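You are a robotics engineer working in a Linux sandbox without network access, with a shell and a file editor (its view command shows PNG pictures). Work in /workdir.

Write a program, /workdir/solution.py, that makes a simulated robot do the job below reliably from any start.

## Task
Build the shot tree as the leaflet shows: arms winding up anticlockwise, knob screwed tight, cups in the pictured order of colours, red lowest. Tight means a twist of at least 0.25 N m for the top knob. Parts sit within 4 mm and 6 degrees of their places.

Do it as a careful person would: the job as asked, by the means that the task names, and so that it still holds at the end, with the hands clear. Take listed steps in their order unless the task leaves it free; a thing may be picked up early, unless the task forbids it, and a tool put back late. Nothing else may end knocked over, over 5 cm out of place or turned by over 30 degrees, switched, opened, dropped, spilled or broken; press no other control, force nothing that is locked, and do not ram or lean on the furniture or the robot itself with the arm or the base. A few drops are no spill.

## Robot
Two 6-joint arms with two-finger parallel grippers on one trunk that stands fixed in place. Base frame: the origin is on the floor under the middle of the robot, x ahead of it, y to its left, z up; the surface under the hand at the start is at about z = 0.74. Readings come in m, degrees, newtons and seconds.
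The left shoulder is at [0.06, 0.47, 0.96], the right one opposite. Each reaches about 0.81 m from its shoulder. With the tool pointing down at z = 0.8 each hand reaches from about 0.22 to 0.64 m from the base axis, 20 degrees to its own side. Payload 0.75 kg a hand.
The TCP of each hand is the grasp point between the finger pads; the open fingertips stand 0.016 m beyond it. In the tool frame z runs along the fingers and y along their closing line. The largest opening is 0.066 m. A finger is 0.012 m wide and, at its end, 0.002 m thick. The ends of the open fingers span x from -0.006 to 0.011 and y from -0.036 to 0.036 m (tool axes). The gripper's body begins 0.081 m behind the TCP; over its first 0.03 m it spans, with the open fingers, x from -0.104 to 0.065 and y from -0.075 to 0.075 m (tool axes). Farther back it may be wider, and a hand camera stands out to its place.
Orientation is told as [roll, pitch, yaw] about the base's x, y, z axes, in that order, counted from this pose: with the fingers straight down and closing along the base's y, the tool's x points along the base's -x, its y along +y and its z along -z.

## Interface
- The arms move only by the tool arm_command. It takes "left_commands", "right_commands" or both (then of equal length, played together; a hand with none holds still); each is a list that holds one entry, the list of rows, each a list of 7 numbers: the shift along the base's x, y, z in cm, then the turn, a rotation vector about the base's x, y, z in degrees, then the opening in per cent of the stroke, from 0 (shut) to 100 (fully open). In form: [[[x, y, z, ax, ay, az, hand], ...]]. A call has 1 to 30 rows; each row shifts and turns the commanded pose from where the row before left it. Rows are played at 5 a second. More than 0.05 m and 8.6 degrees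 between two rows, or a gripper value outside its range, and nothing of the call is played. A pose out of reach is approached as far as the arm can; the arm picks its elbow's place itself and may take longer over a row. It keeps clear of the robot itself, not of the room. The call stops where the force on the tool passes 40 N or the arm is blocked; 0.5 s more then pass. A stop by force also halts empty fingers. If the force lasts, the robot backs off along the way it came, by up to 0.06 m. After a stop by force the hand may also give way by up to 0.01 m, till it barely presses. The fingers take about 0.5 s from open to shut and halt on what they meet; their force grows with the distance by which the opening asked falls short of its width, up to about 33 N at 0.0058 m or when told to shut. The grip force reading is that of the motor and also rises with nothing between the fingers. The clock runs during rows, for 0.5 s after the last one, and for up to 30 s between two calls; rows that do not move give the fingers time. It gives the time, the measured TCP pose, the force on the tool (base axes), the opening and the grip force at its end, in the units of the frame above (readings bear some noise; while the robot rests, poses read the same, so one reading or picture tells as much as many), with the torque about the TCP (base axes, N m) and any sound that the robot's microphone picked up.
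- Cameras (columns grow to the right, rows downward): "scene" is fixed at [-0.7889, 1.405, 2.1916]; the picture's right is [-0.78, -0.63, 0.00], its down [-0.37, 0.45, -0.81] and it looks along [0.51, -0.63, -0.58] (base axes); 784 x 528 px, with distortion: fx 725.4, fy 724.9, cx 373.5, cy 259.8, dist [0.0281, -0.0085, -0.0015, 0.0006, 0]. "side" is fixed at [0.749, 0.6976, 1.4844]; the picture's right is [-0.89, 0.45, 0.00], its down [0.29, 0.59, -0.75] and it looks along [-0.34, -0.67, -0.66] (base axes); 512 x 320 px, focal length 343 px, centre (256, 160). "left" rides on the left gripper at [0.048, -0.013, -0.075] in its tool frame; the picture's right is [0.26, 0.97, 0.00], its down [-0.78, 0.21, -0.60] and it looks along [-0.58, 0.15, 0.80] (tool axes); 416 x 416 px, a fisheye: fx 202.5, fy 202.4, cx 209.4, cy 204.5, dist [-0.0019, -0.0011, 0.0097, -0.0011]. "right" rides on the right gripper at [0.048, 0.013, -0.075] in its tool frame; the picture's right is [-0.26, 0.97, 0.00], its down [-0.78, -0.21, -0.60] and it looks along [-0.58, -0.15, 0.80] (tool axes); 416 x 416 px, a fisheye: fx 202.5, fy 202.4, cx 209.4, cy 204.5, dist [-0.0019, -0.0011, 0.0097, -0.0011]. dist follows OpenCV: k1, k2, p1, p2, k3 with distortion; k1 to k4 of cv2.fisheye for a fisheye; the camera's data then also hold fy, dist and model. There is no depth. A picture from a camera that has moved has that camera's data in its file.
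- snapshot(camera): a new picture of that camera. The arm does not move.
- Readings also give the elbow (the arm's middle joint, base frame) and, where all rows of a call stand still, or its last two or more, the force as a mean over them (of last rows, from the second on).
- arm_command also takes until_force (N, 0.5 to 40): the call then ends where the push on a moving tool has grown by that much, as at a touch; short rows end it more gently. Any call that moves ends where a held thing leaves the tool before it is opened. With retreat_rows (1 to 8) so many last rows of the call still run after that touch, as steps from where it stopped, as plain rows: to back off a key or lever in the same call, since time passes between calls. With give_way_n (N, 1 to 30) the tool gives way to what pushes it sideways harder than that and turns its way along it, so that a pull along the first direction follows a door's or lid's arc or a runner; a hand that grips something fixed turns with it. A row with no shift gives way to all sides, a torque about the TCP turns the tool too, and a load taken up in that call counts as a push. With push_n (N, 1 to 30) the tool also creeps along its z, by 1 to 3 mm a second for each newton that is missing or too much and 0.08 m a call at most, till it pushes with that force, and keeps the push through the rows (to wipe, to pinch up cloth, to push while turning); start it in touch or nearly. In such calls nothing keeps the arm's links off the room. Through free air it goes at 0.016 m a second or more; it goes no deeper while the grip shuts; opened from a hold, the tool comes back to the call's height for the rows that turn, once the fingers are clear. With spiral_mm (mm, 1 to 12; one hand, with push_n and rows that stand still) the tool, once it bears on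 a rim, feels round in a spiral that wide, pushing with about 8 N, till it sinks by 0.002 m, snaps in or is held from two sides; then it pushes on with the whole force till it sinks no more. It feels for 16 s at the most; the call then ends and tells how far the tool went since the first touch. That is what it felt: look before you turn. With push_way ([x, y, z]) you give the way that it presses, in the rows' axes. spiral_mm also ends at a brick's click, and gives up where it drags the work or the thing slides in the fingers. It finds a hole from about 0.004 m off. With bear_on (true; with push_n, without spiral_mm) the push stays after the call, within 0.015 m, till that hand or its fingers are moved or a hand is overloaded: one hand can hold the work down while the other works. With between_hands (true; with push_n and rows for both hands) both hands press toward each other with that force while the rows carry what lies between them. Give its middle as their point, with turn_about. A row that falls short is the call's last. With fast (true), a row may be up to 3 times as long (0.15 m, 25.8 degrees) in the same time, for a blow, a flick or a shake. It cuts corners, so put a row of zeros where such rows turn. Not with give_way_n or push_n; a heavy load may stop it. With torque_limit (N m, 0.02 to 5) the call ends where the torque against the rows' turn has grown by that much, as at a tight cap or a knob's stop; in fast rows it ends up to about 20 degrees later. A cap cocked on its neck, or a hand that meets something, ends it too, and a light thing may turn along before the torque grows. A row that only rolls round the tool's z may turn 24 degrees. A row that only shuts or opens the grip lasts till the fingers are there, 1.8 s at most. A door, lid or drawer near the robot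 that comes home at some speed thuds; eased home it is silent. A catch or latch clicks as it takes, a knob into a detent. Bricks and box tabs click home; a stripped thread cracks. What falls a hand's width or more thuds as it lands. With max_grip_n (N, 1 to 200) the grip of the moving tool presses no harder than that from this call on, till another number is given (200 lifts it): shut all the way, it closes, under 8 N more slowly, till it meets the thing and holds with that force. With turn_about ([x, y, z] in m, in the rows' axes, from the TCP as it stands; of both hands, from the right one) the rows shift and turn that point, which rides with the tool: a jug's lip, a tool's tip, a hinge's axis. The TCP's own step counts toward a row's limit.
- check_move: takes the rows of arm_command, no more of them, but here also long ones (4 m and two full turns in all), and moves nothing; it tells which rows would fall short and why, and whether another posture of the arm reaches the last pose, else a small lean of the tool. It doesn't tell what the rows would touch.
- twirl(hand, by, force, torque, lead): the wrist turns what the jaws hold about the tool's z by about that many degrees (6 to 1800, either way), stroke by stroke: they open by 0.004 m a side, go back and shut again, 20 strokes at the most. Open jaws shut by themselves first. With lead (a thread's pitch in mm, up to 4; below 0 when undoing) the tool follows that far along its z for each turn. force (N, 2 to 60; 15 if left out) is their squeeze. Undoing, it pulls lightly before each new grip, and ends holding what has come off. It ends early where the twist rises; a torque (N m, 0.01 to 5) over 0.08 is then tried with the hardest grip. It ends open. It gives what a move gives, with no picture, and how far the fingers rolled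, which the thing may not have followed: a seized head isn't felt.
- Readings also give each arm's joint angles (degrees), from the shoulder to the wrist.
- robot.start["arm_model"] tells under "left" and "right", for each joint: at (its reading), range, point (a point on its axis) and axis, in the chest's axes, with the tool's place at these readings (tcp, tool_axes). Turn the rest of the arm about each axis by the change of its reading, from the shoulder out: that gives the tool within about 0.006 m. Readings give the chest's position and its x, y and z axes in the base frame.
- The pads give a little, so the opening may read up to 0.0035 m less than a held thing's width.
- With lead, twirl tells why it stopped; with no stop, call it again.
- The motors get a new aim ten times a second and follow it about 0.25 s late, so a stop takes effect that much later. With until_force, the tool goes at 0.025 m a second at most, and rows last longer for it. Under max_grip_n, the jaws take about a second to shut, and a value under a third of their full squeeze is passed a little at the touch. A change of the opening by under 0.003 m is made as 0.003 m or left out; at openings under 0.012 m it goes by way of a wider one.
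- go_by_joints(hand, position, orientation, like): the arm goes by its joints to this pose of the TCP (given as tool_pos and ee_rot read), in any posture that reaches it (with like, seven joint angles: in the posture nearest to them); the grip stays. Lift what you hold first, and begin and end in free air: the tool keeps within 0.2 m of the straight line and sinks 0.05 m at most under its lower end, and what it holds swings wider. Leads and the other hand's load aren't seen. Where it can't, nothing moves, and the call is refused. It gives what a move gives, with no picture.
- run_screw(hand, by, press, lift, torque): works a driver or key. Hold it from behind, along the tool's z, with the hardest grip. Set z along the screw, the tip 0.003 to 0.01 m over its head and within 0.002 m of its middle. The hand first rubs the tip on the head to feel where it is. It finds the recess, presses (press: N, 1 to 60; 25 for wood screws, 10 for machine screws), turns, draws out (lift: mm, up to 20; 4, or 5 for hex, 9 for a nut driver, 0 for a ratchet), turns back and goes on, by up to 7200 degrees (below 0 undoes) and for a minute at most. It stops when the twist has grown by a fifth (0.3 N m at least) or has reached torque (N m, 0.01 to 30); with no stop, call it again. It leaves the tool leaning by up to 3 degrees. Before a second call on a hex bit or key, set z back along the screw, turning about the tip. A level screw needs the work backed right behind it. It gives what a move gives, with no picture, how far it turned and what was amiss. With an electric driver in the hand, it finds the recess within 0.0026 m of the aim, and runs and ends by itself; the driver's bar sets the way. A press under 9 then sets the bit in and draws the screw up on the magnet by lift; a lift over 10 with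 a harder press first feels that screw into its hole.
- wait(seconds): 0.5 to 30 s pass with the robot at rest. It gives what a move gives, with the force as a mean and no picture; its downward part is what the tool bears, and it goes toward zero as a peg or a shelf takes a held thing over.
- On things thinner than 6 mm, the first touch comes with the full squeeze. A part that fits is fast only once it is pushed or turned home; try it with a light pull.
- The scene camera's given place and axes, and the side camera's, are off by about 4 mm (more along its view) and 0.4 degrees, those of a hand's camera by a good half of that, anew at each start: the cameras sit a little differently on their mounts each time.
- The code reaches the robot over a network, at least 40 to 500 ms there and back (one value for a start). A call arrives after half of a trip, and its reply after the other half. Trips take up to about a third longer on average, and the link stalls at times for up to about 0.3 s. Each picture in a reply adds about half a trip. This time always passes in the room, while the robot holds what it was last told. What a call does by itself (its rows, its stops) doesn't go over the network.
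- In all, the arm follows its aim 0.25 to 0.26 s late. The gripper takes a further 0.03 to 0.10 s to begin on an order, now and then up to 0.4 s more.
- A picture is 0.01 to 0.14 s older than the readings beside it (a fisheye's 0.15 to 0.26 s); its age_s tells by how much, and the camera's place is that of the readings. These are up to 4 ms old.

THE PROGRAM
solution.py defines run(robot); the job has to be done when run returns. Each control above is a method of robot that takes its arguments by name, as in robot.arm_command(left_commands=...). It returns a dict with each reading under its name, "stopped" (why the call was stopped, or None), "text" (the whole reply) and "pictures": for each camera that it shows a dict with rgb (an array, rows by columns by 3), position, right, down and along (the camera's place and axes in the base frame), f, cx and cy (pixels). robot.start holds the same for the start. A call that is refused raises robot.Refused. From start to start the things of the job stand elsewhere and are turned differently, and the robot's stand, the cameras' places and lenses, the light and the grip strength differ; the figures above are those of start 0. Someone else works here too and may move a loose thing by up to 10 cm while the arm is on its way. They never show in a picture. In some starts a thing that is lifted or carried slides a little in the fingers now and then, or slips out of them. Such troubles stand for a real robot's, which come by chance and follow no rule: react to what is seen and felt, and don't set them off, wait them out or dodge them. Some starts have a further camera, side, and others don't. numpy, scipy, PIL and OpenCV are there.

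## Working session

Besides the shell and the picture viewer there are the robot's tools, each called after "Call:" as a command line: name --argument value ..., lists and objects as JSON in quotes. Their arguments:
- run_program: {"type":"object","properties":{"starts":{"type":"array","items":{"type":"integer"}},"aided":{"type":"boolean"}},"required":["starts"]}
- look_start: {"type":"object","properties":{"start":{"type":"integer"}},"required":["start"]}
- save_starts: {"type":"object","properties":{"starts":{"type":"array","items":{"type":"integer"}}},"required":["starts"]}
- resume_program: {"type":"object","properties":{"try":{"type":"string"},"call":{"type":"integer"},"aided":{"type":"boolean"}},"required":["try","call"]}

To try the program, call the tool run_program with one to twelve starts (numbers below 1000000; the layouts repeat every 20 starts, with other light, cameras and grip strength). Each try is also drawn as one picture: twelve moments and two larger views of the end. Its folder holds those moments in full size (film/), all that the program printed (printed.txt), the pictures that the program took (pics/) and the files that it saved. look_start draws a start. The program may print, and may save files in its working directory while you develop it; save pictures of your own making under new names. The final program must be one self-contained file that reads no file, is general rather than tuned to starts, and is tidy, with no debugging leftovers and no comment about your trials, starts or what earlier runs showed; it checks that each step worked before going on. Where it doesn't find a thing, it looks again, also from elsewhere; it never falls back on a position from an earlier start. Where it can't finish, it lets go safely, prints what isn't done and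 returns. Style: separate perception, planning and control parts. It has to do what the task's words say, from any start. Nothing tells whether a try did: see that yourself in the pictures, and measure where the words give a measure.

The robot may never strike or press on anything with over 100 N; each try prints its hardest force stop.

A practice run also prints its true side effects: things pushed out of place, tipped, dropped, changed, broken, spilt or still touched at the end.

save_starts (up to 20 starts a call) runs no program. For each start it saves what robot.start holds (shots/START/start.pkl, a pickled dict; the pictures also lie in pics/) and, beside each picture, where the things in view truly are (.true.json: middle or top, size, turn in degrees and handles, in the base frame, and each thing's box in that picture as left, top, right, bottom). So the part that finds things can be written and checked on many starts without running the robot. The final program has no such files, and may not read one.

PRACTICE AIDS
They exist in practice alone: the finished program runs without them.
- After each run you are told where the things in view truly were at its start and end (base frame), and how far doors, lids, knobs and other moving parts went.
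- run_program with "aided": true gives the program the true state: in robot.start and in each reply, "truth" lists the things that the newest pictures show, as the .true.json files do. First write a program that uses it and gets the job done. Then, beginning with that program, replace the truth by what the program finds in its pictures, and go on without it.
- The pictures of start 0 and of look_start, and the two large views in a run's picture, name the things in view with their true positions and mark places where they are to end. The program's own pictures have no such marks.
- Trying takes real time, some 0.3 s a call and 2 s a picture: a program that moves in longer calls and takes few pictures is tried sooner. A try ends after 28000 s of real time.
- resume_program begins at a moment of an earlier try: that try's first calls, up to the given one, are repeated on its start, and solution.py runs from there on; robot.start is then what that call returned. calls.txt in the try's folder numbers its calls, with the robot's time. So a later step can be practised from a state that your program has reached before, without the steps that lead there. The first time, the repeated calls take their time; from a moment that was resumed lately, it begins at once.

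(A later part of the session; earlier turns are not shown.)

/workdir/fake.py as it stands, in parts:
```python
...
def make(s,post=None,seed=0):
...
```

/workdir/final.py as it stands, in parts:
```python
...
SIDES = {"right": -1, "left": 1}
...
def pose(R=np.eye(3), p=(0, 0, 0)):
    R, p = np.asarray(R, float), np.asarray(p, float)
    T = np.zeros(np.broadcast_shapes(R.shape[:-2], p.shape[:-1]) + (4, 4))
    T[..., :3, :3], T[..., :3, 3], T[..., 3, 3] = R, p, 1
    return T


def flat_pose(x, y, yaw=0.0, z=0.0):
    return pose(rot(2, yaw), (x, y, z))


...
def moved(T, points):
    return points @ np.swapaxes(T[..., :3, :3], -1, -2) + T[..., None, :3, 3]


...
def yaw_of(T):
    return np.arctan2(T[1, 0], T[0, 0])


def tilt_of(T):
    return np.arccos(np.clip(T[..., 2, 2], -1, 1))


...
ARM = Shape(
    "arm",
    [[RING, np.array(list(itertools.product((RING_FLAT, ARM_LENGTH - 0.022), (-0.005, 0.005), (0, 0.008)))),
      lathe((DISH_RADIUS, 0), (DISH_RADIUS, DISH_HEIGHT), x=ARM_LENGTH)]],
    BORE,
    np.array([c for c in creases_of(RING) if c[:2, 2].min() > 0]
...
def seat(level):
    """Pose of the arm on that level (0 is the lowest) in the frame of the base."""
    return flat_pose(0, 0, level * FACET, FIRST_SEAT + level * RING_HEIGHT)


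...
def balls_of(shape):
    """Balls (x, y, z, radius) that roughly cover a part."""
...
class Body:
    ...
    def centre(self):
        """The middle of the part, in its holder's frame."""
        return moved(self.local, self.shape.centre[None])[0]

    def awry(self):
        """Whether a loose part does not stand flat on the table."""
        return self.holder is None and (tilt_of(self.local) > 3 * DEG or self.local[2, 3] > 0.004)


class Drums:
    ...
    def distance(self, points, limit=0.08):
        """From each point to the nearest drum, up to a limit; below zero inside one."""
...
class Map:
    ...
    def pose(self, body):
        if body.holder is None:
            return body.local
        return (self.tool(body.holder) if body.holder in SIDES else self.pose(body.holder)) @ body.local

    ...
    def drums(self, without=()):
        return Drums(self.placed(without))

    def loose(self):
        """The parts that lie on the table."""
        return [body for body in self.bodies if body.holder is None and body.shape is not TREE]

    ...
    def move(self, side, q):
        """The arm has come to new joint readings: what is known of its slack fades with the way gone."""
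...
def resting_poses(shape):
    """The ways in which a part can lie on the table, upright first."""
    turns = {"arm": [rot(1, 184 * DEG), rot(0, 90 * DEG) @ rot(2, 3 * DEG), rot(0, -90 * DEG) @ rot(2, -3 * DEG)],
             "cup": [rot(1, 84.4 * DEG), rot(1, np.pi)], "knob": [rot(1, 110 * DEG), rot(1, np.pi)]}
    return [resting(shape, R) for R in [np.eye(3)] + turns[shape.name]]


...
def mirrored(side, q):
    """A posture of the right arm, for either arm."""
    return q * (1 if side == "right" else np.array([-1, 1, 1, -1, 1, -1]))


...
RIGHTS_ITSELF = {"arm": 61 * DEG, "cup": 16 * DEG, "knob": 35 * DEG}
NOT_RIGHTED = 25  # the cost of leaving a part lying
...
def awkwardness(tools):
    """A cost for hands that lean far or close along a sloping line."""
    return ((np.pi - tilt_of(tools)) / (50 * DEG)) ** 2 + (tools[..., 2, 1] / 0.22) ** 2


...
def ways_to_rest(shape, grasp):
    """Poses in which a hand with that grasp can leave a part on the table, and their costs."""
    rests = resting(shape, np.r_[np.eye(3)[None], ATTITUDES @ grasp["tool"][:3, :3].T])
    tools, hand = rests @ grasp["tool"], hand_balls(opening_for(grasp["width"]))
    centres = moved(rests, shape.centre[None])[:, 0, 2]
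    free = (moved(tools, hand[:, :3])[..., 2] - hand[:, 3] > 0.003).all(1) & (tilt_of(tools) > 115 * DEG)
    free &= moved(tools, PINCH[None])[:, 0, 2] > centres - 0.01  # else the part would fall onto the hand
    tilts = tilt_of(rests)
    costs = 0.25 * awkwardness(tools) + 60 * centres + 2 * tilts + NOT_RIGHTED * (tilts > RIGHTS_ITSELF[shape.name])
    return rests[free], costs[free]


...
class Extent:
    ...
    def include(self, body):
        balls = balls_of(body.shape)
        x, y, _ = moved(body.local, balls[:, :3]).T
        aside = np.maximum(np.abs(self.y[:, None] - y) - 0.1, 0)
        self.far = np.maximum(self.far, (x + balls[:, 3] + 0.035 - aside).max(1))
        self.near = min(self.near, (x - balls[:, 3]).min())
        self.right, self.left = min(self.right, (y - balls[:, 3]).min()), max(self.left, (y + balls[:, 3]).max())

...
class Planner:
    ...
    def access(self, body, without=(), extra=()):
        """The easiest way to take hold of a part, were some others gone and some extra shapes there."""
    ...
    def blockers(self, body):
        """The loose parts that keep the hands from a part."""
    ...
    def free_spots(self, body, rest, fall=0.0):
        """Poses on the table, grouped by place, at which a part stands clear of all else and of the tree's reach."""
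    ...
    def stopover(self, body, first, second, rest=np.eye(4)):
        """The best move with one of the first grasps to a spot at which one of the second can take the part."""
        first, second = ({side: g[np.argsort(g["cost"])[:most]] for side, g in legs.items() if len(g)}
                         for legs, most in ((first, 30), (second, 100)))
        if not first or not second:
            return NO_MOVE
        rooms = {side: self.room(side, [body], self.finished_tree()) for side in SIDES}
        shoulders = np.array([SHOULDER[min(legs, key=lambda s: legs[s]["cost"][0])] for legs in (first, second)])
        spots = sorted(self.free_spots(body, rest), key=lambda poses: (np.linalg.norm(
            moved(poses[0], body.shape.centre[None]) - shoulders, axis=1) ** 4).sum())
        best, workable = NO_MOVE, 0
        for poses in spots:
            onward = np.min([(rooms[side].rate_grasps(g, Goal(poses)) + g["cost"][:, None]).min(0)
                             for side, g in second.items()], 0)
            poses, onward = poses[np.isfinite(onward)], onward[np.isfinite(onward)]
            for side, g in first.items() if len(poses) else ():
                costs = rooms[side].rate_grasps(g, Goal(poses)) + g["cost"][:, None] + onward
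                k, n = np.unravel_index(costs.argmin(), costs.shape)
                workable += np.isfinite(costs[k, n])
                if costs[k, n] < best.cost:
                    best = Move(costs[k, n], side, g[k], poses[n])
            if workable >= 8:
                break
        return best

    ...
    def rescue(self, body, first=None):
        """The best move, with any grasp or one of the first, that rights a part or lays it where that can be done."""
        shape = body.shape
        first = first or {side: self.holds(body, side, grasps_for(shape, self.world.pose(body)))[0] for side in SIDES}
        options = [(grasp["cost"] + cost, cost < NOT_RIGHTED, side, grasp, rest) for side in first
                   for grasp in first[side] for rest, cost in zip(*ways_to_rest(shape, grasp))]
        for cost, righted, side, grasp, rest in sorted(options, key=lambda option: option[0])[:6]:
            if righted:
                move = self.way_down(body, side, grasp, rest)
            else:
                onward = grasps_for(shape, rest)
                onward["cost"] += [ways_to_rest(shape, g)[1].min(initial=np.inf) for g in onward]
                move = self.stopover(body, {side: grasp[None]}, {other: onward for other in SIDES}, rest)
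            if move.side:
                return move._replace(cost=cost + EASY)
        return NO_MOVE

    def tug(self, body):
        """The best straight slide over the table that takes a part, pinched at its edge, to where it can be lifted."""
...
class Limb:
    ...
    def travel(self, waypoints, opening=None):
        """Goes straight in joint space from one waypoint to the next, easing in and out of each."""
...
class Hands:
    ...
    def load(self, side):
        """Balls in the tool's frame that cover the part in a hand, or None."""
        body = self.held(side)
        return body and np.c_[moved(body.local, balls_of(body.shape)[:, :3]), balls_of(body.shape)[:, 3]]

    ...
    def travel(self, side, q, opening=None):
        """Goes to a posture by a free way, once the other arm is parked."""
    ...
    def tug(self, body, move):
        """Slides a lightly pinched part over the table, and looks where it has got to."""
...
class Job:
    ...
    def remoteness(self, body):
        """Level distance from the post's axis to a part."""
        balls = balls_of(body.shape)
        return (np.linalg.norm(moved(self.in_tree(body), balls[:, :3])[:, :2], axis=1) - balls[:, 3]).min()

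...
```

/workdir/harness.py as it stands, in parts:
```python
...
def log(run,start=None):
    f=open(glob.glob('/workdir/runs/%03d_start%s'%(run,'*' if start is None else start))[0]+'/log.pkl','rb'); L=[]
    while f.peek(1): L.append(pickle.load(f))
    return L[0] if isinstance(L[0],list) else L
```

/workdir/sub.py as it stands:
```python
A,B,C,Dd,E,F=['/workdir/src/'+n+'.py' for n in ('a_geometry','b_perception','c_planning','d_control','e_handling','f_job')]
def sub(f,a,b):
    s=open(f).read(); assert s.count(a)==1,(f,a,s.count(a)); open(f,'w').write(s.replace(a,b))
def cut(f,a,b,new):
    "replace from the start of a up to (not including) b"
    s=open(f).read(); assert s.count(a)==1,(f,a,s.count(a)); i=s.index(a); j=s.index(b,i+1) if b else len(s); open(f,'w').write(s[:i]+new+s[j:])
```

```bash
cd /workdir && cat dev_drop.py; sed -n 1,80p fake.py; nproc; cat > n5.py <<'E'
"fallen knob / cup: how many moves till it stands, with settling"
import fake,numpy as np,sys,time
P=fake.P; D=P.DEG
def settle(shape,T):
    t=P.tilt_of(T); c=P.moved(T,shape.centre[None])[0]
    if t<=P.RIGHTS_ITSELF[shape.name]+1e-6: return P.flat_pose(*c[:2])
    rest=P.resting_poses(shape)[2 if t>165*D else 1]
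    L=P.flat_pose(0,0,np.arctan2(T[1,2],T[0,2]))@rest
    L[:2,3]+=c[:2]-P.moved(L,shape.centre[None])[0,:2]
    return L
def scene(s,k,kind):
    rng=np.random.default_rng(1000*s+k); R,j=fake.make(s,seed=1); W=j.world
    if len(W.bodies)<18: return None
    for h,L in j.hands.limbs.items(): L.travel([P.mirrored(h,P.PARK)]); W.move(h,L.q)
    for b in W.bodies: j.planner.extent.include(b)
    j.tree.local=j.tree.local@P.flat_pose(0,0,rng.choice([90,135,180])*D)
    for l,b in enumerate(j.arms): b.holder=j.tree; b.local=P.seat(l); j.stack.append(b)
    post=j.tree.local[:3,3]
    for o in W.loose():
        if j.remoteness(o)<P.CROWN: o.local=P.flat_pose(2,2)
    b=j.knob if kind=='knob' else j.cups[rng.integers(8)]
    if b.local[0,3]>1: b.local=P.flat_pose(0.45,0.25)
    c0=b.centre(); B=P.balls_of(b.shape)
    for _ in range(100):
        c=c0+rng.uniform(0,1)*(post-c0)+rng.normal(0,0.045,3); rest=P.resting_poses(b.shape)[1]
        T=P.flat_pose(*c[:2],rng.uniform(0,6.3))@rest
        if (W.drums([b]).distance(P.moved(T,B[:,:3]))-B[:,3]).min()>0.001 and c[0]>0.27: break
    b.local=T; j.planner.extent.include(b)
    return R,j,b
if __name__=='__main__':
  for s in eval(sys.argv[1]):
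    for k in range(int(sys.argv[2])):
        x=scene(s,k,sys.argv[3])
        if x is None: break
        R,j,b=x; W=j.world; t=time.process_time(); log=[]; c=(b.centre()-j.tree.local[:3,3]).round(3)
        for n in range(4):
            if j.planner.access(b).side is None:
                m=j.planner.tug(b); log.append('tug %.1f'%m.cost)
                if m.side is None: break
                b.local=m.pose
            m=j.planner.rescue(b)
            if m.side is None: log.append('none'); break
            tool=W.pose(b)@m.grasp['tool']; t2=m.pose@m.grasp['tool']
            log.append('%s pick %d rel %d tilt %d at %s'%(m.side[0],180-P.tilt_of(tool)/D,180-P.tilt_of(t2)/D,P.tilt_of(m.pose)/D,m.pose[:2,3].round(2)))
            b.local=settle(b.shape,m.pose)
            if not b.awry(): break
        print(s,k,'FAIL' if b.awry() else 'ok%d'%(n+1),c[:2],log,'%.1fs'%(time.process_time()-t),flush=True)
E
for r in "range(0,3)" "range(3,6)" "range(6,9)" "range(9,12)"; do OMP_NUM_THREADS=1 OPENBLAS_NUM_THREADS=1 timeout 200 python3 n5.py "$r" 4 knob > "n5_$r.txt" 2>&1 & done; wait; cat n5_range*.txt
```

```text
import os; os.environ['OMP_NUM_THREADS']=os.environ['OPENBLAS_NUM_THREADS']='1'
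import sys; sys.path.insert(0,'/workdir')
import harness, devlog, cv2, numpy as np
cv2.setNumThreads(1)
P=harness.load()
def inject(job,robot):
    "practice only: the wrapper itself lets parts fall and spoils the map, to exercise the recovery"
    rng=np.random.default_rng(int(abs(robot.start['left_tool_pos'][0]*1e4+robot.start['right_tool_pos'][1]*1e7)))
    H=job.hands; W=job.world
    drops={'arm':set(range(0,12,2)),'knob':set(),'cup':set()}; spoil=-1
    todo=job.to_do; job.to_do=lambda:todo()[:1] if count['arm']<12 and len(job.stack)<7 else []; job.inspect=lambda:[]
    print('FAULTS',drops,spoil); count={'arm':0,'knob':0,'cup':0}; total=[0]; P.MOST_TRIES=30; P.MOST_STEPS=22
    carry=H.carry_to_tree
    def my(body,side,T):
        k=count[body.shape.name]; count[body.shape.name]+=1; total[0]+=1
        if total[0]==spoil:
            a=rng.uniform(0,6.28); job.tree.local=P.flat_pose(0.04*np.cos(a),0.04*np.sin(a))@job.tree.local@P.flat_pose(0,0,rng.choice([-1,1])*0.2); print('FAULT tree')
        if k in drops[body.shape.name]:
            limb=H.limbs[side]; q=W.readings(side,H.tool_for(body,T))
            way=np.vstack([limb.q,H.planner.room(side,[body]).route(limb.q,q,limb.width,H.load(side))])
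            u=rng.uniform(0,0.8)*(len(way)-1); i=int(u)
            limb.travel(np.vstack([way[1:i+1],way[i]+(u-i)*(way[i+1]-way[i])])); W.move(side,limb.q)
            print('FAULT drop',body.name,W.pose(body)[:3,3]*1000,P.tilt_of(W.pose(body))/P.DEG)
            limb.grip(0.066); limb.grip(0); H.arrived(side)
        return carry(body,side,T)
    H.carry_to_tree=my
def job(robot):
    def start(kind,*a):
        if kind=='job': devlog.attach(P,a[0],robot); inject(a[0],robot)
    P.trace=start
    P.run(robot)
def run(robot): harness.main(robot,job)
"kinematic stand-in: the map is the truth; tests flow and planning"
import os; os.environ['OMP_NUM_THREADS']=os.environ['OPENBLAS_NUM_THREADS']='1'
import harness,sys,json,time,pickle,numpy as np,devlog,traceback
from scipy.spatial.transform import Rotation as Rot
P=harness.load(); D=P.DEG; P.print=lambda *a:None
def layout(s):
    T={}
    for c in ['scene','side','left','right']:
        try: th=json.load(open(f'shots/{s}/pics/000_{c}.true.json'))['things']
        except FileNotFoundError: continue
        for t in th: T[tuple(t['centre'])]=t
    return [(t['name'],P.flat_pose(*t['centre'][:2],t['yaw']*D)@P.flat_pose(-0.0515*('arm' in t['name']),0)) for t in T.values()]
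KNOWN={4:((.415,-.06),(.489,-.197)),6:((.465,-.01),(.336,-.091)),7:((.465,-.11),(.323,-.182)),8:((.465,-.01),(.334,-.06)),9:((.415,-.06),(.439,.156)),10:((.465,-.01),(.306,-.076)),11:((.515,-.11),(.702,-.223)),12:((.465,-.11),(.33,-.135)),13:((.465,-.01),(.335,.203)),14:((.465,-.01),(.307,.025))}
class Fake:
    class Refused(Exception): pass
    def __init__(s):
        s.start=pickle.load(open('shots/0/start.pkl','rb')); s.r=dict(s.start); s.log=[0]; s.width=0.036; s.strokes=0; s.rows=0
        s.C={}
        for h in P.SIDES: q=P.inverse(h,P.tool_reading(h,s.r)); s.C[h]=P.forward(h,q-P.JOINT_SAG*P.gravity_levers(h,q))[2]
    def arm_command(s,**k):
        h='left' if 'left_commands' in k else 'right'; rows=k[h+'_commands'][0]; C=C0=s.C[h]; s.log.append(0); s.rows+=len(rows)+3
        for row in rows:
            assert np.linalg.norm(row[:3])<=5 and np.linalg.norm(row[3:6])<=8.6 and 0<=row[6]<=100
            C=P.pose(Rot.from_rotvec(np.array(row[3:6])*D).as_matrix()@C[:3,:3],C[:3,3]+np.array(row[:3])/100)
        s.C[h]=C; q=c=P.inverse(h,C)
        for _ in range(3): q=c+P.JOINT_SAG*P.gravity_levers(h,q)
        T=P.forward(h,q)[2]; r=s.r=dict(s.r,stopped=None); j=s.job
        r[h+'_tool_pos']=T[:3,3]+[0,0,0.74]; r[h+'_ee_rot']=Rot.from_matrix(T[:3,:3]@P.FINGERS_DOWN.T).as_euler('xyz',degrees=True)
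        r[h+'_grip_width']=rows[-1][6]/100*0.066 or s.width-0.001
        r[h+'_ft_torque']=[0,0,0.6*(j.knob.holder is j.tree and j.knob.local[2,3]<0.2017)]
        return r
def make(s,post=None,seed=0):
    R=Fake(); j=P.Job(R); R.job=j; W=j.world; H=j.hands; rng=np.random.default_rng(s+100*seed); lay=layout(s)
    j.tree=W.add(P.TREE,'dark')
    for n,T in lay:
        b=W.add(P.ARM,'gold') if 'arm' in n else W.add(P.CUP,n.split()[0]); b.local=T
    j.knob=W.add(P.KNOB,'dark'); dr=W.drums([j.tree,j.knob])
    if post is None:
        c=np.array([(0.465,-0.01,0.005),(0.415,-0.06,0.005),(0.465,-0.11,0.005),(0.515,-0.11,0.005),(0.465,-0.06,0.005),(0.415,-0.01,0.005)]); post=KNOWN[s][0] if s in KNOWN else c[dr.distance(c,0.2).argmax()][:2]
    j.tree.local=P.flat_pose(*post); dr=W.drums([j.knob])
    while 1:
        c=np.array([rng.uniform(0.28,0.66),rng.uniform(-0.45,0.45),0.005])
        if dr.distance(c[None])[0]>0.045 and np.linalg.norm(c[:2]-post)>0.15: j.knob.local=P.flat_pose(*c[:2]); break
    if s in KNOWN and not seed: j.knob.local=P.flat_pose(*KNOWN[s][1])
    if seed: j.tree.local=P.flat_pose(*rng.normal(0,0.005,2))@j.tree.local@P.flat_pose(0,0,rng.normal(0,0.02))
    if seed:
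        for h in P.SIDES: W.calibration[h][0]=rng.normal(0,[.8,.3,.3,2.5,1.5,2.5])*D
    j.arms=[b for b in W.bodies if b.shape is P.ARM]; j.cups=sorted((b for b in W.bodies if b.shape is P.CUP),key=lambda b:P.COLOUR_ORDER.index(b.colour))
    def survey():
        for h,L in H.limbs.items(): L.travel([P.mirrored(h,P.PARK)]); W.move(h,L.q)
        for b in W.bodies: j.planner.extent.include(b)
        j.tree.local=j.tree.local@P.flat_pose(0,0,j.planner.tree_turn(j.tree,j.cups))
    def look(side):
        for b in W.bodies: b.seen=True
    reach=H.reach
    def myreach(body,side,grasp,*a): R.width=float(grasp['width']); return reach(body,side,grasp,*a)
    j.survey=survey; H.look=look; H.reach=myreach
    return R,j
if __name__=='__main__':
  for s in eval(sys.argv[1]):
    R,j=make(s%20,seed=s//20); t=time.process_time(); out=[]
    if len(j.world.bodies)<18: print(s,'incomplete'); continue
    def trace(kind,*a):
        if kind=='step':
            if a[0]=='reach': out.append('%s%s%.1f'%(a[1].split()[0][:3],a[2][0].upper(),a[3]['cost']))
            elif a[0]=='put down': out.append('>')
            elif a[0]=='arc': out.append('arc%d'%a[1])
            elif a[0]=='TROUBLE': out.append('\n  !!%s!!'%a[1])
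    P.trace=trace
    if len(sys.argv)>2: devlog.attach(P,j,R,False)
    j.build(); j.hands.withdraw()
    if j.to_do(): out.append('FAILED')
    print(s,j.tree.local[:2,3],round(P.yaw_of(j.tree.local)/D),'calls',len(R.log),'cpu %d'%(time.process_time()-t),' '.join(out),flush=True)
2
0 0 ok2 [0.12 0.27] ['l pick 9 rel 59 tilt 59 at [0.29 0.08]', 'l pick 37 rel 45 tilt 30 at [0.28 0.08]'] 3.4s
0 1 ok1 [0.01 0.17] ['l pick 50 rel 45 tilt 14 at [0.49 0.18]'] 0.1s
0 2 ok2 [0.06 0.14] ['l pick 24 rel 45 tilt 90 at [0.28 0.08]', 'l pick 19 rel 59 tilt 30 at [0.28 0.07]'] 3.0s
0 3 ok1 [0.09 0.27] ['l pick 24 rel 59 tilt 30 at [0.55 0.21]'] 0.2s
1 0 ok1 [0.13 0.17] ['l pick 24 rel 59 tilt 30 at [0.59 0.14]'] 0.1s
1 1 ok1 [0.08 0.24] ['l pick 19 rel 59 tilt 30 at [0.53 0.22]'] 0.1s
1 2 ok1 [0.13 0.11] ['tug 3.0', 'l pick 24 rel 59 tilt 30 at [0.59 0.18]'] 1.1s
1 3 ok1 [0.11 0.15] ['l pick 19 rel 59 tilt 30 at [0.56 0.15]'] 0.1s
2 0 ok2 [ 0.13 -0.11] ['r pick 16 rel 45 tilt 75 at [ 0.31 -0.37]', 'r pick 19 rel 59 tilt 30 at [ 0.32 -0.38]'] 1.3s
2 1 ok1 [ 0.22 -0.18] ['r pick 24 rel 59 tilt 30 at [ 0.59 -0.14]'] 0.1s
2 2 ok2 [ 0.15 -0.13] ['r pick 15 rel 59 tilt 45 at [ 0.29 -0.29]', 'r pick 37 rel 44 tilt 30 at [ 0.32 -0.28]'] 1.4s
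2 3 ok2 [ 0.18 -0.13] ['r pick 9 rel 45 tilt 74 at [ 0.31 -0.37]', 'r pick 19 rel 59 tilt 30 at [ 0.32 -0.38]'] 1.4s
3 0 ok1 [-0.03  0.19] ['l pick 35 rel 59 tilt 15 at [0.42 0.17]'] 0.2s
3 1 ok1 [-0.05  0.11] ['tug 5.9', 'l pick 19 rel 59 tilt 30 at [0.36 0.18]'] 1.3s
3 2 ok1 [-0.08  0.1 ] ['tug 3.2', 'l pick 35 rel 45 tilt 30 at [0.35 0.18]'] 1.6s
3 3 ok2 [0.09 0.11] ['l pick 24 rel 45 tilt 90 at [0.31 0.23]', 'l pick 19 rel 59 tilt 30 at [0.32 0.24]'] 3.3s
4 0 ok1 [0.12 0.12] ['tug 3.0', 'l pick 35 rel 59 tilt 15 at [0.56 0.14]'] 1.2s
4 1 ok3 [0.23 0.21] ['l pick 24 rel 59 tilt 75 at [0.29 0.12]', 'l pick 4 rel 44 tilt 60 at [0.28 0.12]', 'r pick 65 rel 30 tilt 14 at [0.28 0.17]'] 4.9s
4 2 ok1 [0.03 0.17] ['l pick 24 rel 59 tilt 30 at [0.46 0.11]'] 0.2s
4 3 ok1 [0.15 0.16] ['l pick 50 rel 45 tilt 14 at [0.59 0.11]'] 0.1s
5 0 ok2 [0.02 0.15] ['tug 6.0', 'l pick 9 rel 45 tilt 74 at [0.36 0.15]', 'l pick 19 rel 59 tilt 30 at [0.36 0.14]'] 4.4s
5 1 ok1 [0.04 0.1 ] ['tug 12.8', 'l pick 37 rel 59 tilt 15 at [0.45 0.11]'] 1.1s
5 2 ok2 [-0.12  0.07] ['r pick 27 rel 44 tilt 90 at [ 0.31 -0.41]', 'r pick 19 rel 59 tilt 30 at [ 0.32 -0.41]'] 1.1s
5 3 ok1 [-0.04  0.13] ['tug 2.2', 'l pick 24 rel 59 tilt 30 at [0.42 0.11]'] 1.6s
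6 0 ok1 [ 0.11 -0.35] ['tug 0.6', 'r pick 19 rel 59 tilt 30 at [ 0.52 -0.31]'] 1.3s
6 1 ok3 [-0.02 -0.15] ['r pick 4 rel 59 tilt 45 at [ 0.29 -0.25]', 'r pick 4 rel 44 tilt 60 at [ 0.32 -0.25]', 'r pick 35 rel 45 tilt 30 at [ 0.32 -0.25]'] 3.8s
6 2 ok1 [ 0.14 -0.19] ['r pick 24 rel 59 tilt 30 at [ 0.48 -0.28]'] 0.2s
6 3 ok3 [ 0.07 -0.18] ['r pick 4 rel 59 tilt 45 at [ 0.29 -0.25]', 'r pick 4 rel 44 tilt 60 at [ 0.32 -0.25]', 'r pick 35 rel 45 tilt 30 at [ 0.32 -0.25]'] 3.9s
7 0 ok1 [-0.04  0.28] ['l pick 35 rel 59 tilt 15 at [0.45 0.18]'] 0.1s
7 1 ok1 [0.07 0.21] ['l pick 19 rel 59 tilt 30 at [0.56 0.08]'] 0.1s
7 2 ok1 [0.08 0.32] ['l pick 19 rel 59 tilt 30 at [0.55 0.21]'] 0.1s
7 3 ok1 [-0.02  0.45] ['l pick 37 rel 59 tilt 15 at [0.46 0.35]'] 0.1s
8 0 ok1 [-0.13 -0.01] ['tug 1.0', 'l pick 19 rel 59 tilt 30 at [0.49 0.22]'] 2.3s
8 1 ok2 [-0.14 -0.06] ['r pick 9 rel 59 tilt 59 at [ 0.32 -0.4 ]', 'r pick 19 rel 59 tilt 30 at [ 0.32 -0.39]'] 1.4s
8 2 ok1 [-0.   -0.19] ['r pick 19 rel 59 tilt 30 at [ 0.46 -0.18]'] 0.2s
8 3 ok1 [-0.12 -0.09] ['r pick 37 rel 59 tilt 15 at [ 0.35 -0.11]'] 0.2s
9 0 ok1 [0.12 0.19] ['l pick 35 rel 59 tilt 15 at [0.52 0.11]'] 0.1s
9 1 ok1 [-0.01  0.17] ['l pick 19 rel 59 tilt 30 at [0.42 0.11]'] 0.1s
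9 2 ok1 [0.07 0.15] ['l pick 35 rel 59 tilt 15 at [0.49 0.07]'] 0.1s
9 3 ok2 [0.16 0.3 ] ['l pick 16 rel 45 tilt 74 at [0.33 0.14]', 'r pick 37 rel 45 tilt 30 at [0.35 0.17]'] 2.0s
10 0 ok2 [-0.14  0.01] ['tug 2.2', 'l pick 9 rel 59 tilt 59 at [0.29 0.11]', 'l pick 37 rel 45 tilt 30 at [0.28 0.13]'] 4.9s
10 1 ok2 [-0.16 -0.04] ['r pick 9 rel 59 tilt 59 at [ 0.32 -0.39]', 'r pick 35 rel 59 tilt 15 at [ 0.32 -0.39]'] 1.9s
10 2 ok1 [-0.13 -0.03] ['tug 2.6', 'r pick 19 rel 59 tilt 30 at [ 0.28 -0.04]'] 1.9s
10 3 ok1 [-0.12 -0.03] ['tug 4.6', 'r pick 50 rel 45 tilt 14 at [ 0.35 -0.14]'] 1.7s
11 0 ok1 [-0.02  0.14] ['tug 4.0', 'l pick 19 rel 59 tilt 30 at [0.45 0.07]'] 1.4s
11 1 ok2 [-0.04  0.12] ['l pick 24 rel 45 tilt 90 at [0.34 0.06]', 'l pick 19 rel 59 tilt 30 at [0.35 0.01]'] 2.6s
11 2 ok2 [-0.11  0.14] ['l pick 9 rel 45 tilt 74 at [0.34 0.06]', 'l pick 19 rel 59 tilt 30 at [0.35 0.01]'] 2.3s
11 3 ok2 [-0.04  0.16] ['tug 3.4', 'l pick 9 rel 45 tilt 74 at [0.34 0.06]', 'l pick 19 rel 59 tilt 30 at [0.35 0.01]'] 3.7s
```

```bash
cd /workdir && python3 - <<'E'
import cv2,glob,numpy as np,json,harness
P=harness.load()
tiles=[]
for n in (436,439,441,443,447,449,451,453):
    f=f'runs/055_start1509/pics/{n}_left.png'
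    t=cv2.resize(cv2.imread(f),(480,480),interpolation=cv2.INTER_CUBIC); t=(255*(t/255.)**0.6).astype(np.uint8); cv2.putText(t,str(n),(5,20),0,0.7,(0,255,255),2); tiles.append(t)
cv2.imwrite('k1509c.png',np.vstack([np.hstack(tiles[i:i+4]) for i in (0,4)]))
for n in (354,357,359,361,381,384,386,388,409,412,414,416,436,439,441,443,447):
    d=json.load(open(f'runs/055_start1509/pics/{n}_left.json'))
    C=np.array([d['right'],d['down'],d['along']]).T; M=np.array([[0.26,0.97,0],[-0.78,0.21,-0.60],[-0.58,0.15,0.80]]).T
    R=C@M.T; p=np.array(d['position'])-R@np.array([0.048,-0.013,-0.075])
    print(n,p.round(3),'z',R[:,2].round(2),'x',R[:,0].round(2),'lean %d'%np.degrees(np.arccos(np.clip(-R[2,2],-1,1))))
E
```

```text
354 [0.42 0.08 0.78] z [ 0.09 -0.08 -0.99] x [-0.1  -1.    0.07] lean 6
357 [0.42 0.08 0.78] z [ 0.09 -0.09 -0.99] x [-0.11 -1.    0.07] lean 7
359 [0.29 0.12 0.82] z [-0.59 -0.32 -0.74] x [-0.64 -0.38  0.68] lean 42
361 [0.29 0.12 0.77] z [-0.61 -0.34 -0.72] x [-0.62 -0.37  0.7 ] lean 44
381 [0.27 0.1  0.77] z [-0.02 -0.09 -1.  ] x [-0.89 -0.47  0.06] lean 5
384 [0.27 0.11 0.83] z [-0.02 -0.09 -1.  ] x [-0.89 -0.47  0.06] lean 5
386 [0.29 0.12 0.82] z [-0.6  -0.32 -0.73] x [-0.64 -0.37  0.69] lean 43
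388 [0.29 0.12 0.77] z [-0.6  -0.33 -0.73] x [-0.64 -0.36  0.69] lean 43
409 [0.27 0.11 0.78] z [ 0.13  0.11 -0.98] x [-0.83 -0.55 -0.18] lean 10
412 [0.27 0.1  0.83] z [ 0.13  0.11 -0.98] x [-0.83 -0.55 -0.18] lean 10
414 [0.29 0.12 0.82] z [-0.6  -0.33 -0.73] x [-0.65 -0.35  0.69] lean 43
416 [0.29 0.12 0.77] z [-0.61 -0.32 -0.72] x [-0.64 -0.35  0.69] lean 43
436 [0.27 0.08 0.77] z [-0.06  0.01 -1.  ] x [-0.97 -0.25  0.05] lean 3
439 [0.27 0.08 0.83] z [-0.06  0.01 -1.  ] x [-0.97 -0.25  0.05] lean 3
441 [0.29 0.12 0.82] z [-0.61 -0.32 -0.72] x [-0.63 -0.37  0.69] lean 43
443 [0.29 0.12 0.77] z [-0.6  -0.33 -0.73] x [-0.64 -0.37  0.69] lean 43
447 [0.29 0.12 0.82] z [-0.6  -0.34 -0.73] x [-0.64 -0.36  0.69] lean 43
```

View /workdir/k1509c.png

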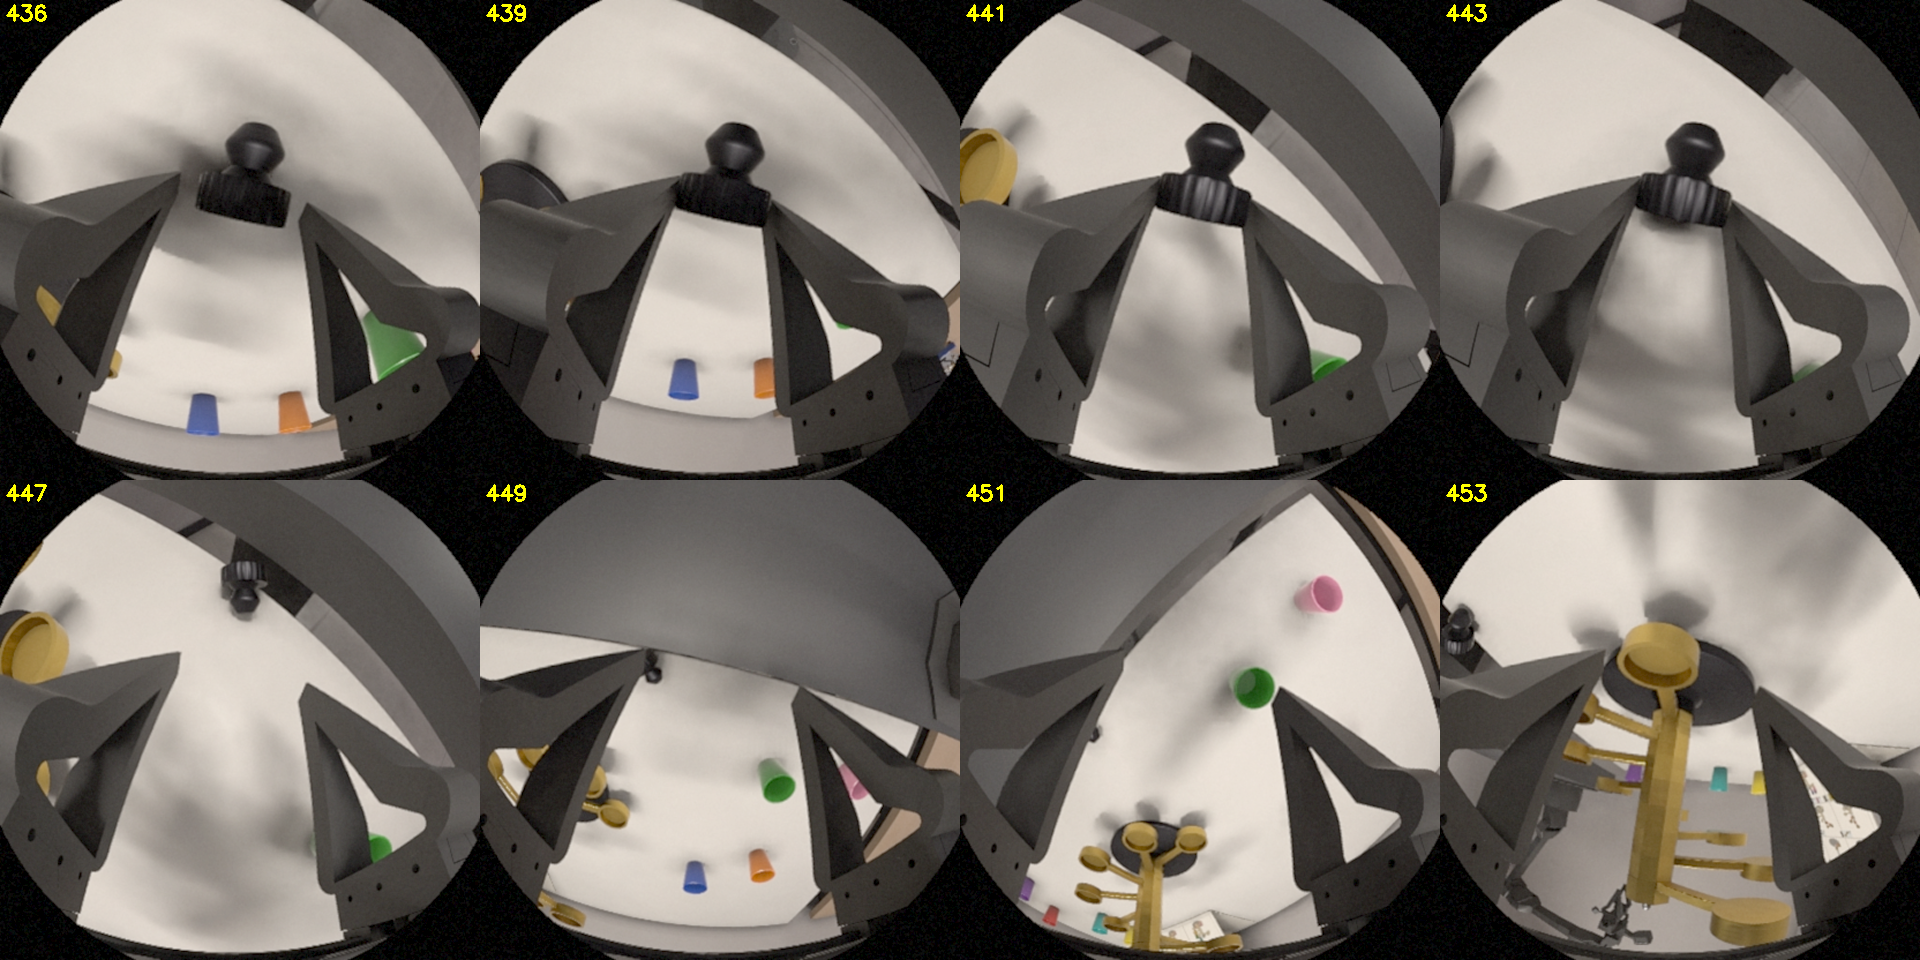

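```bash
cd /workdir && python3 - <<'E'
from sub import *
s=open('n5.py').read()
s=s.replace("""    rest=P.resting_poses(shape)[2 if t>165*D else 1]
    L=P.flat_pose(0,0,np.arctan2(T[1,2],T[0,2]))@rest
""","""    if shape is P.ARM:
        rest=max(P.resting_poses(shape),key=lambda r:r[2,:3]@T[2,:3])
        if rest[2,2]>0.99: return P.flat_pose(*T[:2,3],P.yaw_of(T))
        L=P.flat_pose(0,0,np.arctan2(T[1,0],T[0,0])-np.arctan2(rest[1,0],rest[0,0]))@rest
    else:
        rest=P.resting_poses(shape)[2 if t>165*D else 1]
        L=P.flat_pose(0,0,np.arctan2(T[1,2],T[0,2])+RNG.normal(0,0.2))@rest
    c=c+RNG.normal(0,0.006,3)*(shape is not P.ARM)
""").replace("def settle","RNG=np.random.default_rng(0)\ndef settle")
s=s.replace("""    rng=np.random.default_rng(1000*s+k); R""","""    if kind=='arm':
        import n1; x=n1.scene(s,k)
        if x:
            for o in x[1].planner.blockers(x[2]): o.local=P.flat_pose(2,2)
        return x
    rng=np.random.default_rng(1000*s+k); R""")
s=s.replace("R,j,b=x; W","RNG=np.random.default_rng(s*100+k); R,j,b=x; W")
open('n5.py','w').write(s)
E
cat > n5.sh <<'E'
export OMP_NUM_THREADS=1 OPENBLAS_NUM_THREADS=1
timeout 270 python3 n5.py "range(0,8)" $3 $1 > n5_$1_$2_a.txt 2>&1 &
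timeout 270 python3 n5.py "range(8,16)" $3 $1 > n5_$1_$2_b.txt 2>&1 &
wait; cat n5_$1_$2_[ab].txt > n5_$1_$2.txt; echo $1 $2; awk '{print $3}' n5_$1_$2.txt | sort | uniq -c | tr '\n' ' '; echo; grep "FAIL\|ok3\|ok4\|Error" n5_$1_$2.txt | cut -c1-260
E
time (bash n5.sh knob old 5; bash n5.sh cup old 4; bash n5.sh arm old 4)
```

```text
knob old
      4 FAIL      48 ok1      23 ok2       4 ok3       1 ok4 
2 2 ok3 [ 0.15 -0.13] ['r pick 15 rel 59 tilt 45 at [ 0.29 -0.29]', 'r pick 19 rel 45 tilt 45 at [ 0.28 -0.27]', 'r pick 35 rel 59 tilt 15 at [ 0.28 -0.25]'] 2.7s
4 1 ok3 [0.23 0.21] ['l pick 24 rel 59 tilt 75 at [0.29 0.12]', 'l pick 4 rel 44 tilt 60 at [0.28 0.12]', 'l pick 19 rel 59 tilt 30 at [0.29 0.11]'] 4.7s
6 1 ok3 [-0.02 -0.15] ['r pick 4 rel 59 tilt 45 at [ 0.29 -0.25]', 'r pick 4 rel 44 tilt 60 at [ 0.32 -0.25]', 'r pick 37 rel 44 tilt 30 at [ 0.32 -0.25]'] 3.9s
6 3 ok3 [ 0.07 -0.18] ['r pick 4 rel 59 tilt 45 at [ 0.29 -0.25]', 'r pick 4 rel 44 tilt 60 at [ 0.32 -0.25]', 'r pick 35 rel 45 tilt 30 at [ 0.32 -0.25]'] 4.1s
10 0 ok4 [-0.14  0.01] ['tug 2.2', 'l pick 9 rel 59 tilt 59 at [0.29 0.11]', 'l pick 4 rel 44 tilt 60 at [0.29 0.11]', 'l pick 4 rel 44 tilt 60 at [0.29 0.11]', 'r pick 37 rel 45 tilt 30 at [0.28 0.13]'] 11.2s
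12 0 FAIL [0.04 0.09] ['tug inf'] 0.7s
13 1 FAIL [0.1  0.02] ['tug inf'] 0.5s
14 0 FAIL [ 0.04 -0.13] ['tug 2.6', 'r pick 4 rel 59 tilt 45 at [ 0.29 -0.25]', 'r pick 19 rel 45 tilt 45 at [ 0.29 -0.24]', 'r pick 4 rel 44 tilt 60 at [ 0.29 -0.24]', 'r pick 4 rel 44 tilt 60 at [ 0.29 -0.24]'] 8.7s
14 3 FAIL [ 0.13 -0.25] ['r pick 4 rel 44 tilt 60 at [ 0.29 -0.24]', 'r pick 4 rel 44 tilt 60 at [ 0.29 -0.24]', 'r pick 4 rel 44 tilt 60 at [ 0.29 -0.24]', 'r pick 4 rel 44 tilt 60 at [ 0.29 -0.24]'] 7.8s
cup old
      6 FAIL      47 ok1      11 ok2 
5 1 FAIL [-0.09  0.07] ['tug inf'] 1.1s
5 2 FAIL [0.06 0.09] ['tug inf'] 0.8s
8 2 FAIL [0.11 0.01] ['tug inf'] 0.7s
12 0 FAIL [0.1  0.07] ['tug inf'] 0.7s
15 1 FAIL [0.11 0.03] ['tug inf'] 0.7s
15 2 FAIL [ 0.09 -0.09] ['tug inf'] 0.7s
arm old
     50 ok1      10 ok2       3 ok3       1 ok4 
0 1 ok3 [0.12 0.21] ['l pick 17 rel 0 tilt 165 at [0.37 0.23]', 'l pick 28 rel 59 tilt 90 at [0.32 0.27]', 'l pick 3 rel 38 tilt 51 at [0.32 0.28]'] 5.4s
1 1 ok4 [ 0.13 -0.07] ['tug 3.5', 'r pick 12 rel 30 tilt 165 at [ 0.28 -0.43]', 'r pick 17 rel 0 tilt 165 at [ 0.43 -0.43]', 'r pick 28 rel 59 tilt 90 at [ 0.42 -0.43]', 'r pick 3 rel 38 tilt 51 at [ 0.3  -0.47]'] 3.6s
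2 1 ok3 [0.1  0.13] ['l pick 4 rel 15 tilt 165 at [0.34 0.22]', 'l pick 4 rel 15 tilt 165 at [0.4  0.16]', 'l pick 58 rel 59 tilt 60 at [0.43 0.19]'] 2.6s
12 1 ok3 [-0.01 -0.14] ['r pick 4 rel 15 tilt 165 at [ 0.43 -0.43]', 'r pick 43 rel 59 tilt 75 at [ 0.31 -0.33]', 'r pick 3 rel 38 tilt 51 at [ 0.44 -0.32]'] 2.3s
real	2m22.728s
user	4m3.168s
sys	0m2.202s
```

```bash
cd /workdir && python3 - <<'E'
from sub import *
sub(C,'''    costs = 0.25 * awkwardness(tools) + 60 * centres + 2 * tilts + NOT_RIGHTED * (tilts > RIGHTS_ITSELF[shape.name])
''','''    tumbles = 0 if shape is ARM else np.abs(tilts - tilt_of(resting_poses(shape)[1]))  # a round part would roll off
    costs = 0.25 * awkwardness(tools) + 60 * centres + 2 * tilts
    costs += (NOT_RIGHTED + 12 * tumbles) * (tilts > RIGHTS_ITSELF[shape.name])
''')
sub(C,'''                move = self.stopover(body, {side: grasp[None]}, {other: onward for other in SIDES}, rest)
''','''                onward = onward[onward["cost"] < onward["cost"].min(initial=np.inf) + NOT_RIGHTED / 2]
                move = self.stopover(body, {side: grasp[None]}, {other: onward for other in SIDES}, rest)
''')
sub(C,'''        spots = sorted(self.free_spots(body, rest), key=lambda poses: (np.linalg.norm(
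''','''        spots = sorted(self.free_spots(body, rest, 0.7 * (body.shape is not ARM)), key=lambda poses: (np.linalg.norm(
''')
E
time (bash n5.sh knob new 5; bash n5.sh cup new 4; bash n5.sh arm new 4); grep ok2 n5_knob_new.txt | cut -c1-200| head -30; grep ok2 n5_cup_new.txt | cut -c1-200
```

```text
knob new
      2 FAIL      48 ok1      30 ok2 
12 0 FAIL [0.04 0.09] ['tug inf'] 0.8s
13 1 FAIL [0.1  0.02] ['tug inf'] 0.6s
cup new
      6 FAIL      47 ok1      11 ok2 
5 1 FAIL [-0.09  0.07] ['tug inf'] 1.1s
5 2 FAIL [0.06 0.09] ['tug inf'] 0.8s
8 2 FAIL [0.11 0.01] ['tug inf'] 0.7s
12 0 FAIL [0.1  0.07] ['tug inf'] 0.7s
15 1 FAIL [0.11 0.03] ['tug inf'] 0.7s
15 2 FAIL [ 0.09 -0.09] ['tug inf'] 0.7s
arm new
     50 ok1      10 ok2       4 ok3 
0 1 ok3 [0.12 0.21] ['l pick 17 rel 0 tilt 165 at [0.31 0.26]', 'l pick 28 rel 59 tilt 90 at [0.39 0.23]', 'l pick 3 rel 38 tilt 51 at [0.42 0.22]'] 3.8s
1 1 ok3 [ 0.13 -0.07] ['tug 3.5', 'r pick 12 rel 30 tilt 165 at [ 0.39 -0.23]', 'r pick 28 rel 59 tilt 90 at [ 0.28 -0.43]', 'r pick 12 rel 40 tilt 51 at [ 0.44 -0.18]'] 2.9s
2 1 ok3 [0.1  0.13] ['l pick 4 rel 15 tilt 165 at [0.34 0.22]', 'l pick 4 rel 15 tilt 165 at [0.4  0.21]', 'r pick 58 rel 59 tilt 60 at [0.32 0.28]'] 1.5s
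2 2 ok3 [0.18 0.2 ] ['l pick 4 rel 15 tilt 165 at [0.36 0.29]', 'l pick 28 rel 59 tilt 90 at [0.29 0.29]', 'l pick 3 rel 38 tilt 51 at [0.35 0.29]'] 3.1s
0 0 ok2 [0.12 0.27] ['l pick 9 rel 15 tilt 105 at [0.29 0.12]', 'l pick 37 rel 59 tilt 15 at [0.28 0.11]'] 0.7s
0 2 ok2 [0.06 0.14] ['l pick 24 rel 30 tilt 105 at [0.31 0.13]', 'l pick 35 rel 59 tilt 15 at [0.32 0.14]'] 1.1s
1 4 ok2 [0.13 0.14] ['l pick 9 rel 15 tilt 105 at [0.32 0.15]', 'l pick 50 rel 45 tilt 14 at [0.31 0.14]'] 1.2s
2 0 ok2 [ 0.13 -0.11] ['r pick 16 rel 14 tilt 105 at [ 0.32 -0.4 ]', 'r pick 35 rel 59 tilt 15 at [ 0.32 -0.38]'] 1.0s
2 2 ok2 [ 0.15 -0.13] ['r pick 15 rel 0 tilt 105 at [ 0.3  -0.31]', 'r pick 35 rel 59 tilt 15 at [ 0.32 -0.31]'] 1.0s
2 3 ok2 [ 0.18 -0.13] ['r pick 9 rel 15 tilt 105 at [ 0.32 -0.4 ]', 'r pick 35 rel 59 tilt 15 at [ 0.32 -0.38]'] 1.0s
2 4 ok2 [ 0.17 -0.1 ] ['r pick 16 rel 15 tilt 105 at [ 0.32 -0.4 ]', 'r pick 35 rel 59 tilt 15 at [ 0.32 -0.38]'] 1.0s
3 3 ok2 [0.09 0.11] ['l pick 24 rel 30 tilt 105 at [0.32 0.26]', 'l pick 35 rel 59 tilt 15 at [0.32 0.24]'] 1.7s
4 1 ok2 [0.23 0.21] ['l pick 24 rel 30 tilt 105 at [0.3  0.13]', 'l pick 35 rel 59 tilt 15 at [0.32 0.14]'] 1.2s
4 4 ok2 [0.14 0.09] ['tug 4.9', 'l pick 4 rel 0 tilt 105 at [0.3  0.13]', 'l pick 35 rel 59 tilt 15 at [0.32 0.14]'] 2.2s
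5 0 ok2 [0.02 0.15] ['tug 6.0', 'l pick 9 rel 15 tilt 105 at [0.37 0.13]', 'l pick 35 rel 59 tilt 15 at [0.39 0.14]'] 2.5s
5 2 ok2 [-0.12  0.07] ['r pick 27 rel 30 tilt 105 at [ 0.32 -0.41]', 'r pick 35 rel 59 tilt 15 at [ 0.32 -0.42]'] 1.0s
6 1 ok2 [-0.02 -0.15] ['r pick 4 rel 0 tilt 105 at [ 0.27 -0.24]', 'r pick 35 rel 59 tilt 15 at [ 0.28 -0.25]'] 0.8s
6 3 ok2 [ 0.07 -0.18] ['r pick 4 rel 0 tilt 105 at [ 0.27 -0.24]', 'r pick 35 rel 59 tilt 15 at [ 0.28 -0.25]'] 0.8s
6 4 ok2 [ 0.15 -0.23] ['r pick 9 rel 15 tilt 105 at [ 0.32 -0.29]', 'r pick 35 rel 59 tilt 15 at [ 0.32 -0.28]'] 0.8s
8 1 ok2 [-0.14 -0.06] ['r pick 9 rel 15 tilt 105 at [ 0.32 -0.37]', 'r pick 35 rel 59 tilt 15 at [ 0.32 -0.35]'] 1.0s
9 3 ok2 [0.16 0.3 ] ['l pick 16 rel 15 tilt 105 at [0.31 0.13]', 'l pick 35 rel 59 tilt 15 at [0.32 0.14]'] 1.2s
9 4 ok2 [0.21 0.29] ['l pick 24 rel 30 tilt 105 at [0.36 0.14]', 'l pick 35 rel 45 tilt 30 at [0.39 0.15]'] 1.2s
10 0 ok2 [-0.14  0.01] ['tug 2.2', 'l pick 9 rel 15 tilt 105 at [0.31 0.16]', 'l pick 50 rel 45 tilt 14 at [0.32 0.18]'] 3.4s
10 1 ok2 [-0.16 -0.04] ['l pick 24 rel 30 tilt 105 at [0.31 0.13]', 'l pick 35 rel 59 tilt 15 at [0.32 0.14]'] 1.1s
11 1 ok2 [-0.04  0.12] ['l pick 24 rel 30 tilt 105 at [0.36 0.04]', 'l pick 35 rel 59 tilt 15 at [0.42 0.04]'] 1.0s
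11 2 ok2 [-0.11  0.14] ['l pick 9 rel 15 tilt 105 at [0.36 0.08]', 'l pick 35 rel 59 tilt 15 at [0.42 0.07]'] 1.0s
11 3 ok2 [-0.04  0.16] ['tug 3.4', 'l pick 9 rel 15 tilt 105 at [0.36 0.08]', 'l pick 35 rel 59 tilt 15 at [0.42 0.07]'] 2.5s
13 2 ok2 [0.06 0.12] ['l pick 40 rel 45 tilt 105 at [0.31 0.13]', 'l pick 35 rel 59 tilt 15 at [0.32 0.14]'] 1.4s
13 4 ok2 [0.04 0.13] ['l pick 24 rel 30 tilt 105 at [0.31 0.13]', 'l pick 35 rel 59 tilt 15 at [0.32 0.14]'] 1.3s
14 0 ok2 [ 0.04 -0.13] ['tug 2.6', 'r pick 4 rel 0 tilt 105 at [ 0.27 -0.24]', 'r pick 50 rel 45 tilt 14 at [ 0.28 -0.25]'] 2.1s
14 1 ok2 [ 0.   -0.15] ['r pick 41 rel 45 tilt 105 at [ 0.32 -0.27]', 'r pick 35 rel 45 tilt 30 at [ 0.32 -0.28]'] 1.0s
14 2 ok2 [ 0.08 -0.14] ['r pick 24 rel 30 tilt 105 at [ 0.3  -0.34]', 'r pick 19 rel 59 tilt 30 at [ 0.32 -0.34]'] 0.8s
14 3 ok2 [ 0.13 -0.25] ['r pick 4 rel 0 tilt 105 at [ 0.32 -0.33]', 'r pick 35 rel 59 tilt 15 at [ 0.32 -0.31]'] 0.9s
15 1 ok2 [0.09 0.09] ['tug 5.6', 'l pick 9 rel 15 tilt 105 at [0.3  0.13]', 'l pick 35 rel 59 tilt 15 at [0.32 0.14]'] 2.6s
0 0 ok2 [0.19 0.22] ['l pick 20 rel 15 tilt 90 at [0.29 0.17]', 'l pick 24 rel 59 tilt 0 at [0.28 0.18]'] 1.9s
1 1 ok2 [-0.05 -0.13] ['r pick 25 rel 14 tilt 90 at [ 0.33 -0.48]', 'r pick 24 rel 59 tilt 0 at [ 0.32 -0.49]'] 1.2s
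2 0 ok2 [ 0.14 -0.12] ['r pick 25 rel 15 tilt 90 at [ 0.32 -0.38]', 'r pick 24 rel 59 tilt 0 at [ 0.32 -0.38]'] 1.2s
2 2 ok2 [0.15 0.18] ['l pick 5 rel 0 tilt 90 at [0.29 0.16]', 'l pick 24 rel 59 tilt 0 at [0.32 0.14]'] 1.8s
3 1 ok2 [-0.11  0.27] ['l pick 5 rel 0 tilt 90 at [0.29 0.2 ]', 'l pick 24 rel 59 tilt 0 at [0.32 0.18]'] 1.9s
4 2 ok2 [-0.02 -0.14] ['r pick 35 rel 30 tilt 90 at [ 0.28 -0.39]', 'r pick 24 rel 59 tilt 0 at [ 0.28 -0.42]'] 1.1s
6 2 ok2 [-0.05  0.14] ['l pick 50 rel 45 tilt 90 at [0.3  0.11]', 'l pick 24 rel 59 tilt 0 at [0.32 0.11]'] 1.4s
8 1 ok2 [ 0.05 -0.14] ['tug 6.7', 'r pick 50 rel 45 tilt 90 at [ 0.37 -0.41]', 'r pick 24 rel 59 tilt 0 at [ 0.35 -0.38]'] 2.1s
11 2 ok2 [ 0.07 -0.17] ['r pick 15 rel 0 tilt 90 at [ 0.33 -0.37]', 'r pick 24 rel 59 tilt 0 at [ 0.35 -0.38]'] 1.1s
14 3 ok2 [0.2  0.28] ['l pick 20 rel 15 tilt 90 at [0.28 0.08]', 'l pick 39 rel 45 tilt 0 at [0.28 0.07]'] 0.7s
15 3 ok2 [ 0.07 -0.15] ['r pick 20 rel 15 tilt 90 at [ 0.33 -0.31]', 'r pick 24 rel 59 tilt 0 at [ 0.35 -0.31]'] 1.2s
real	1m30.240s
user	2m38.160s
sys	0m1.323s
```

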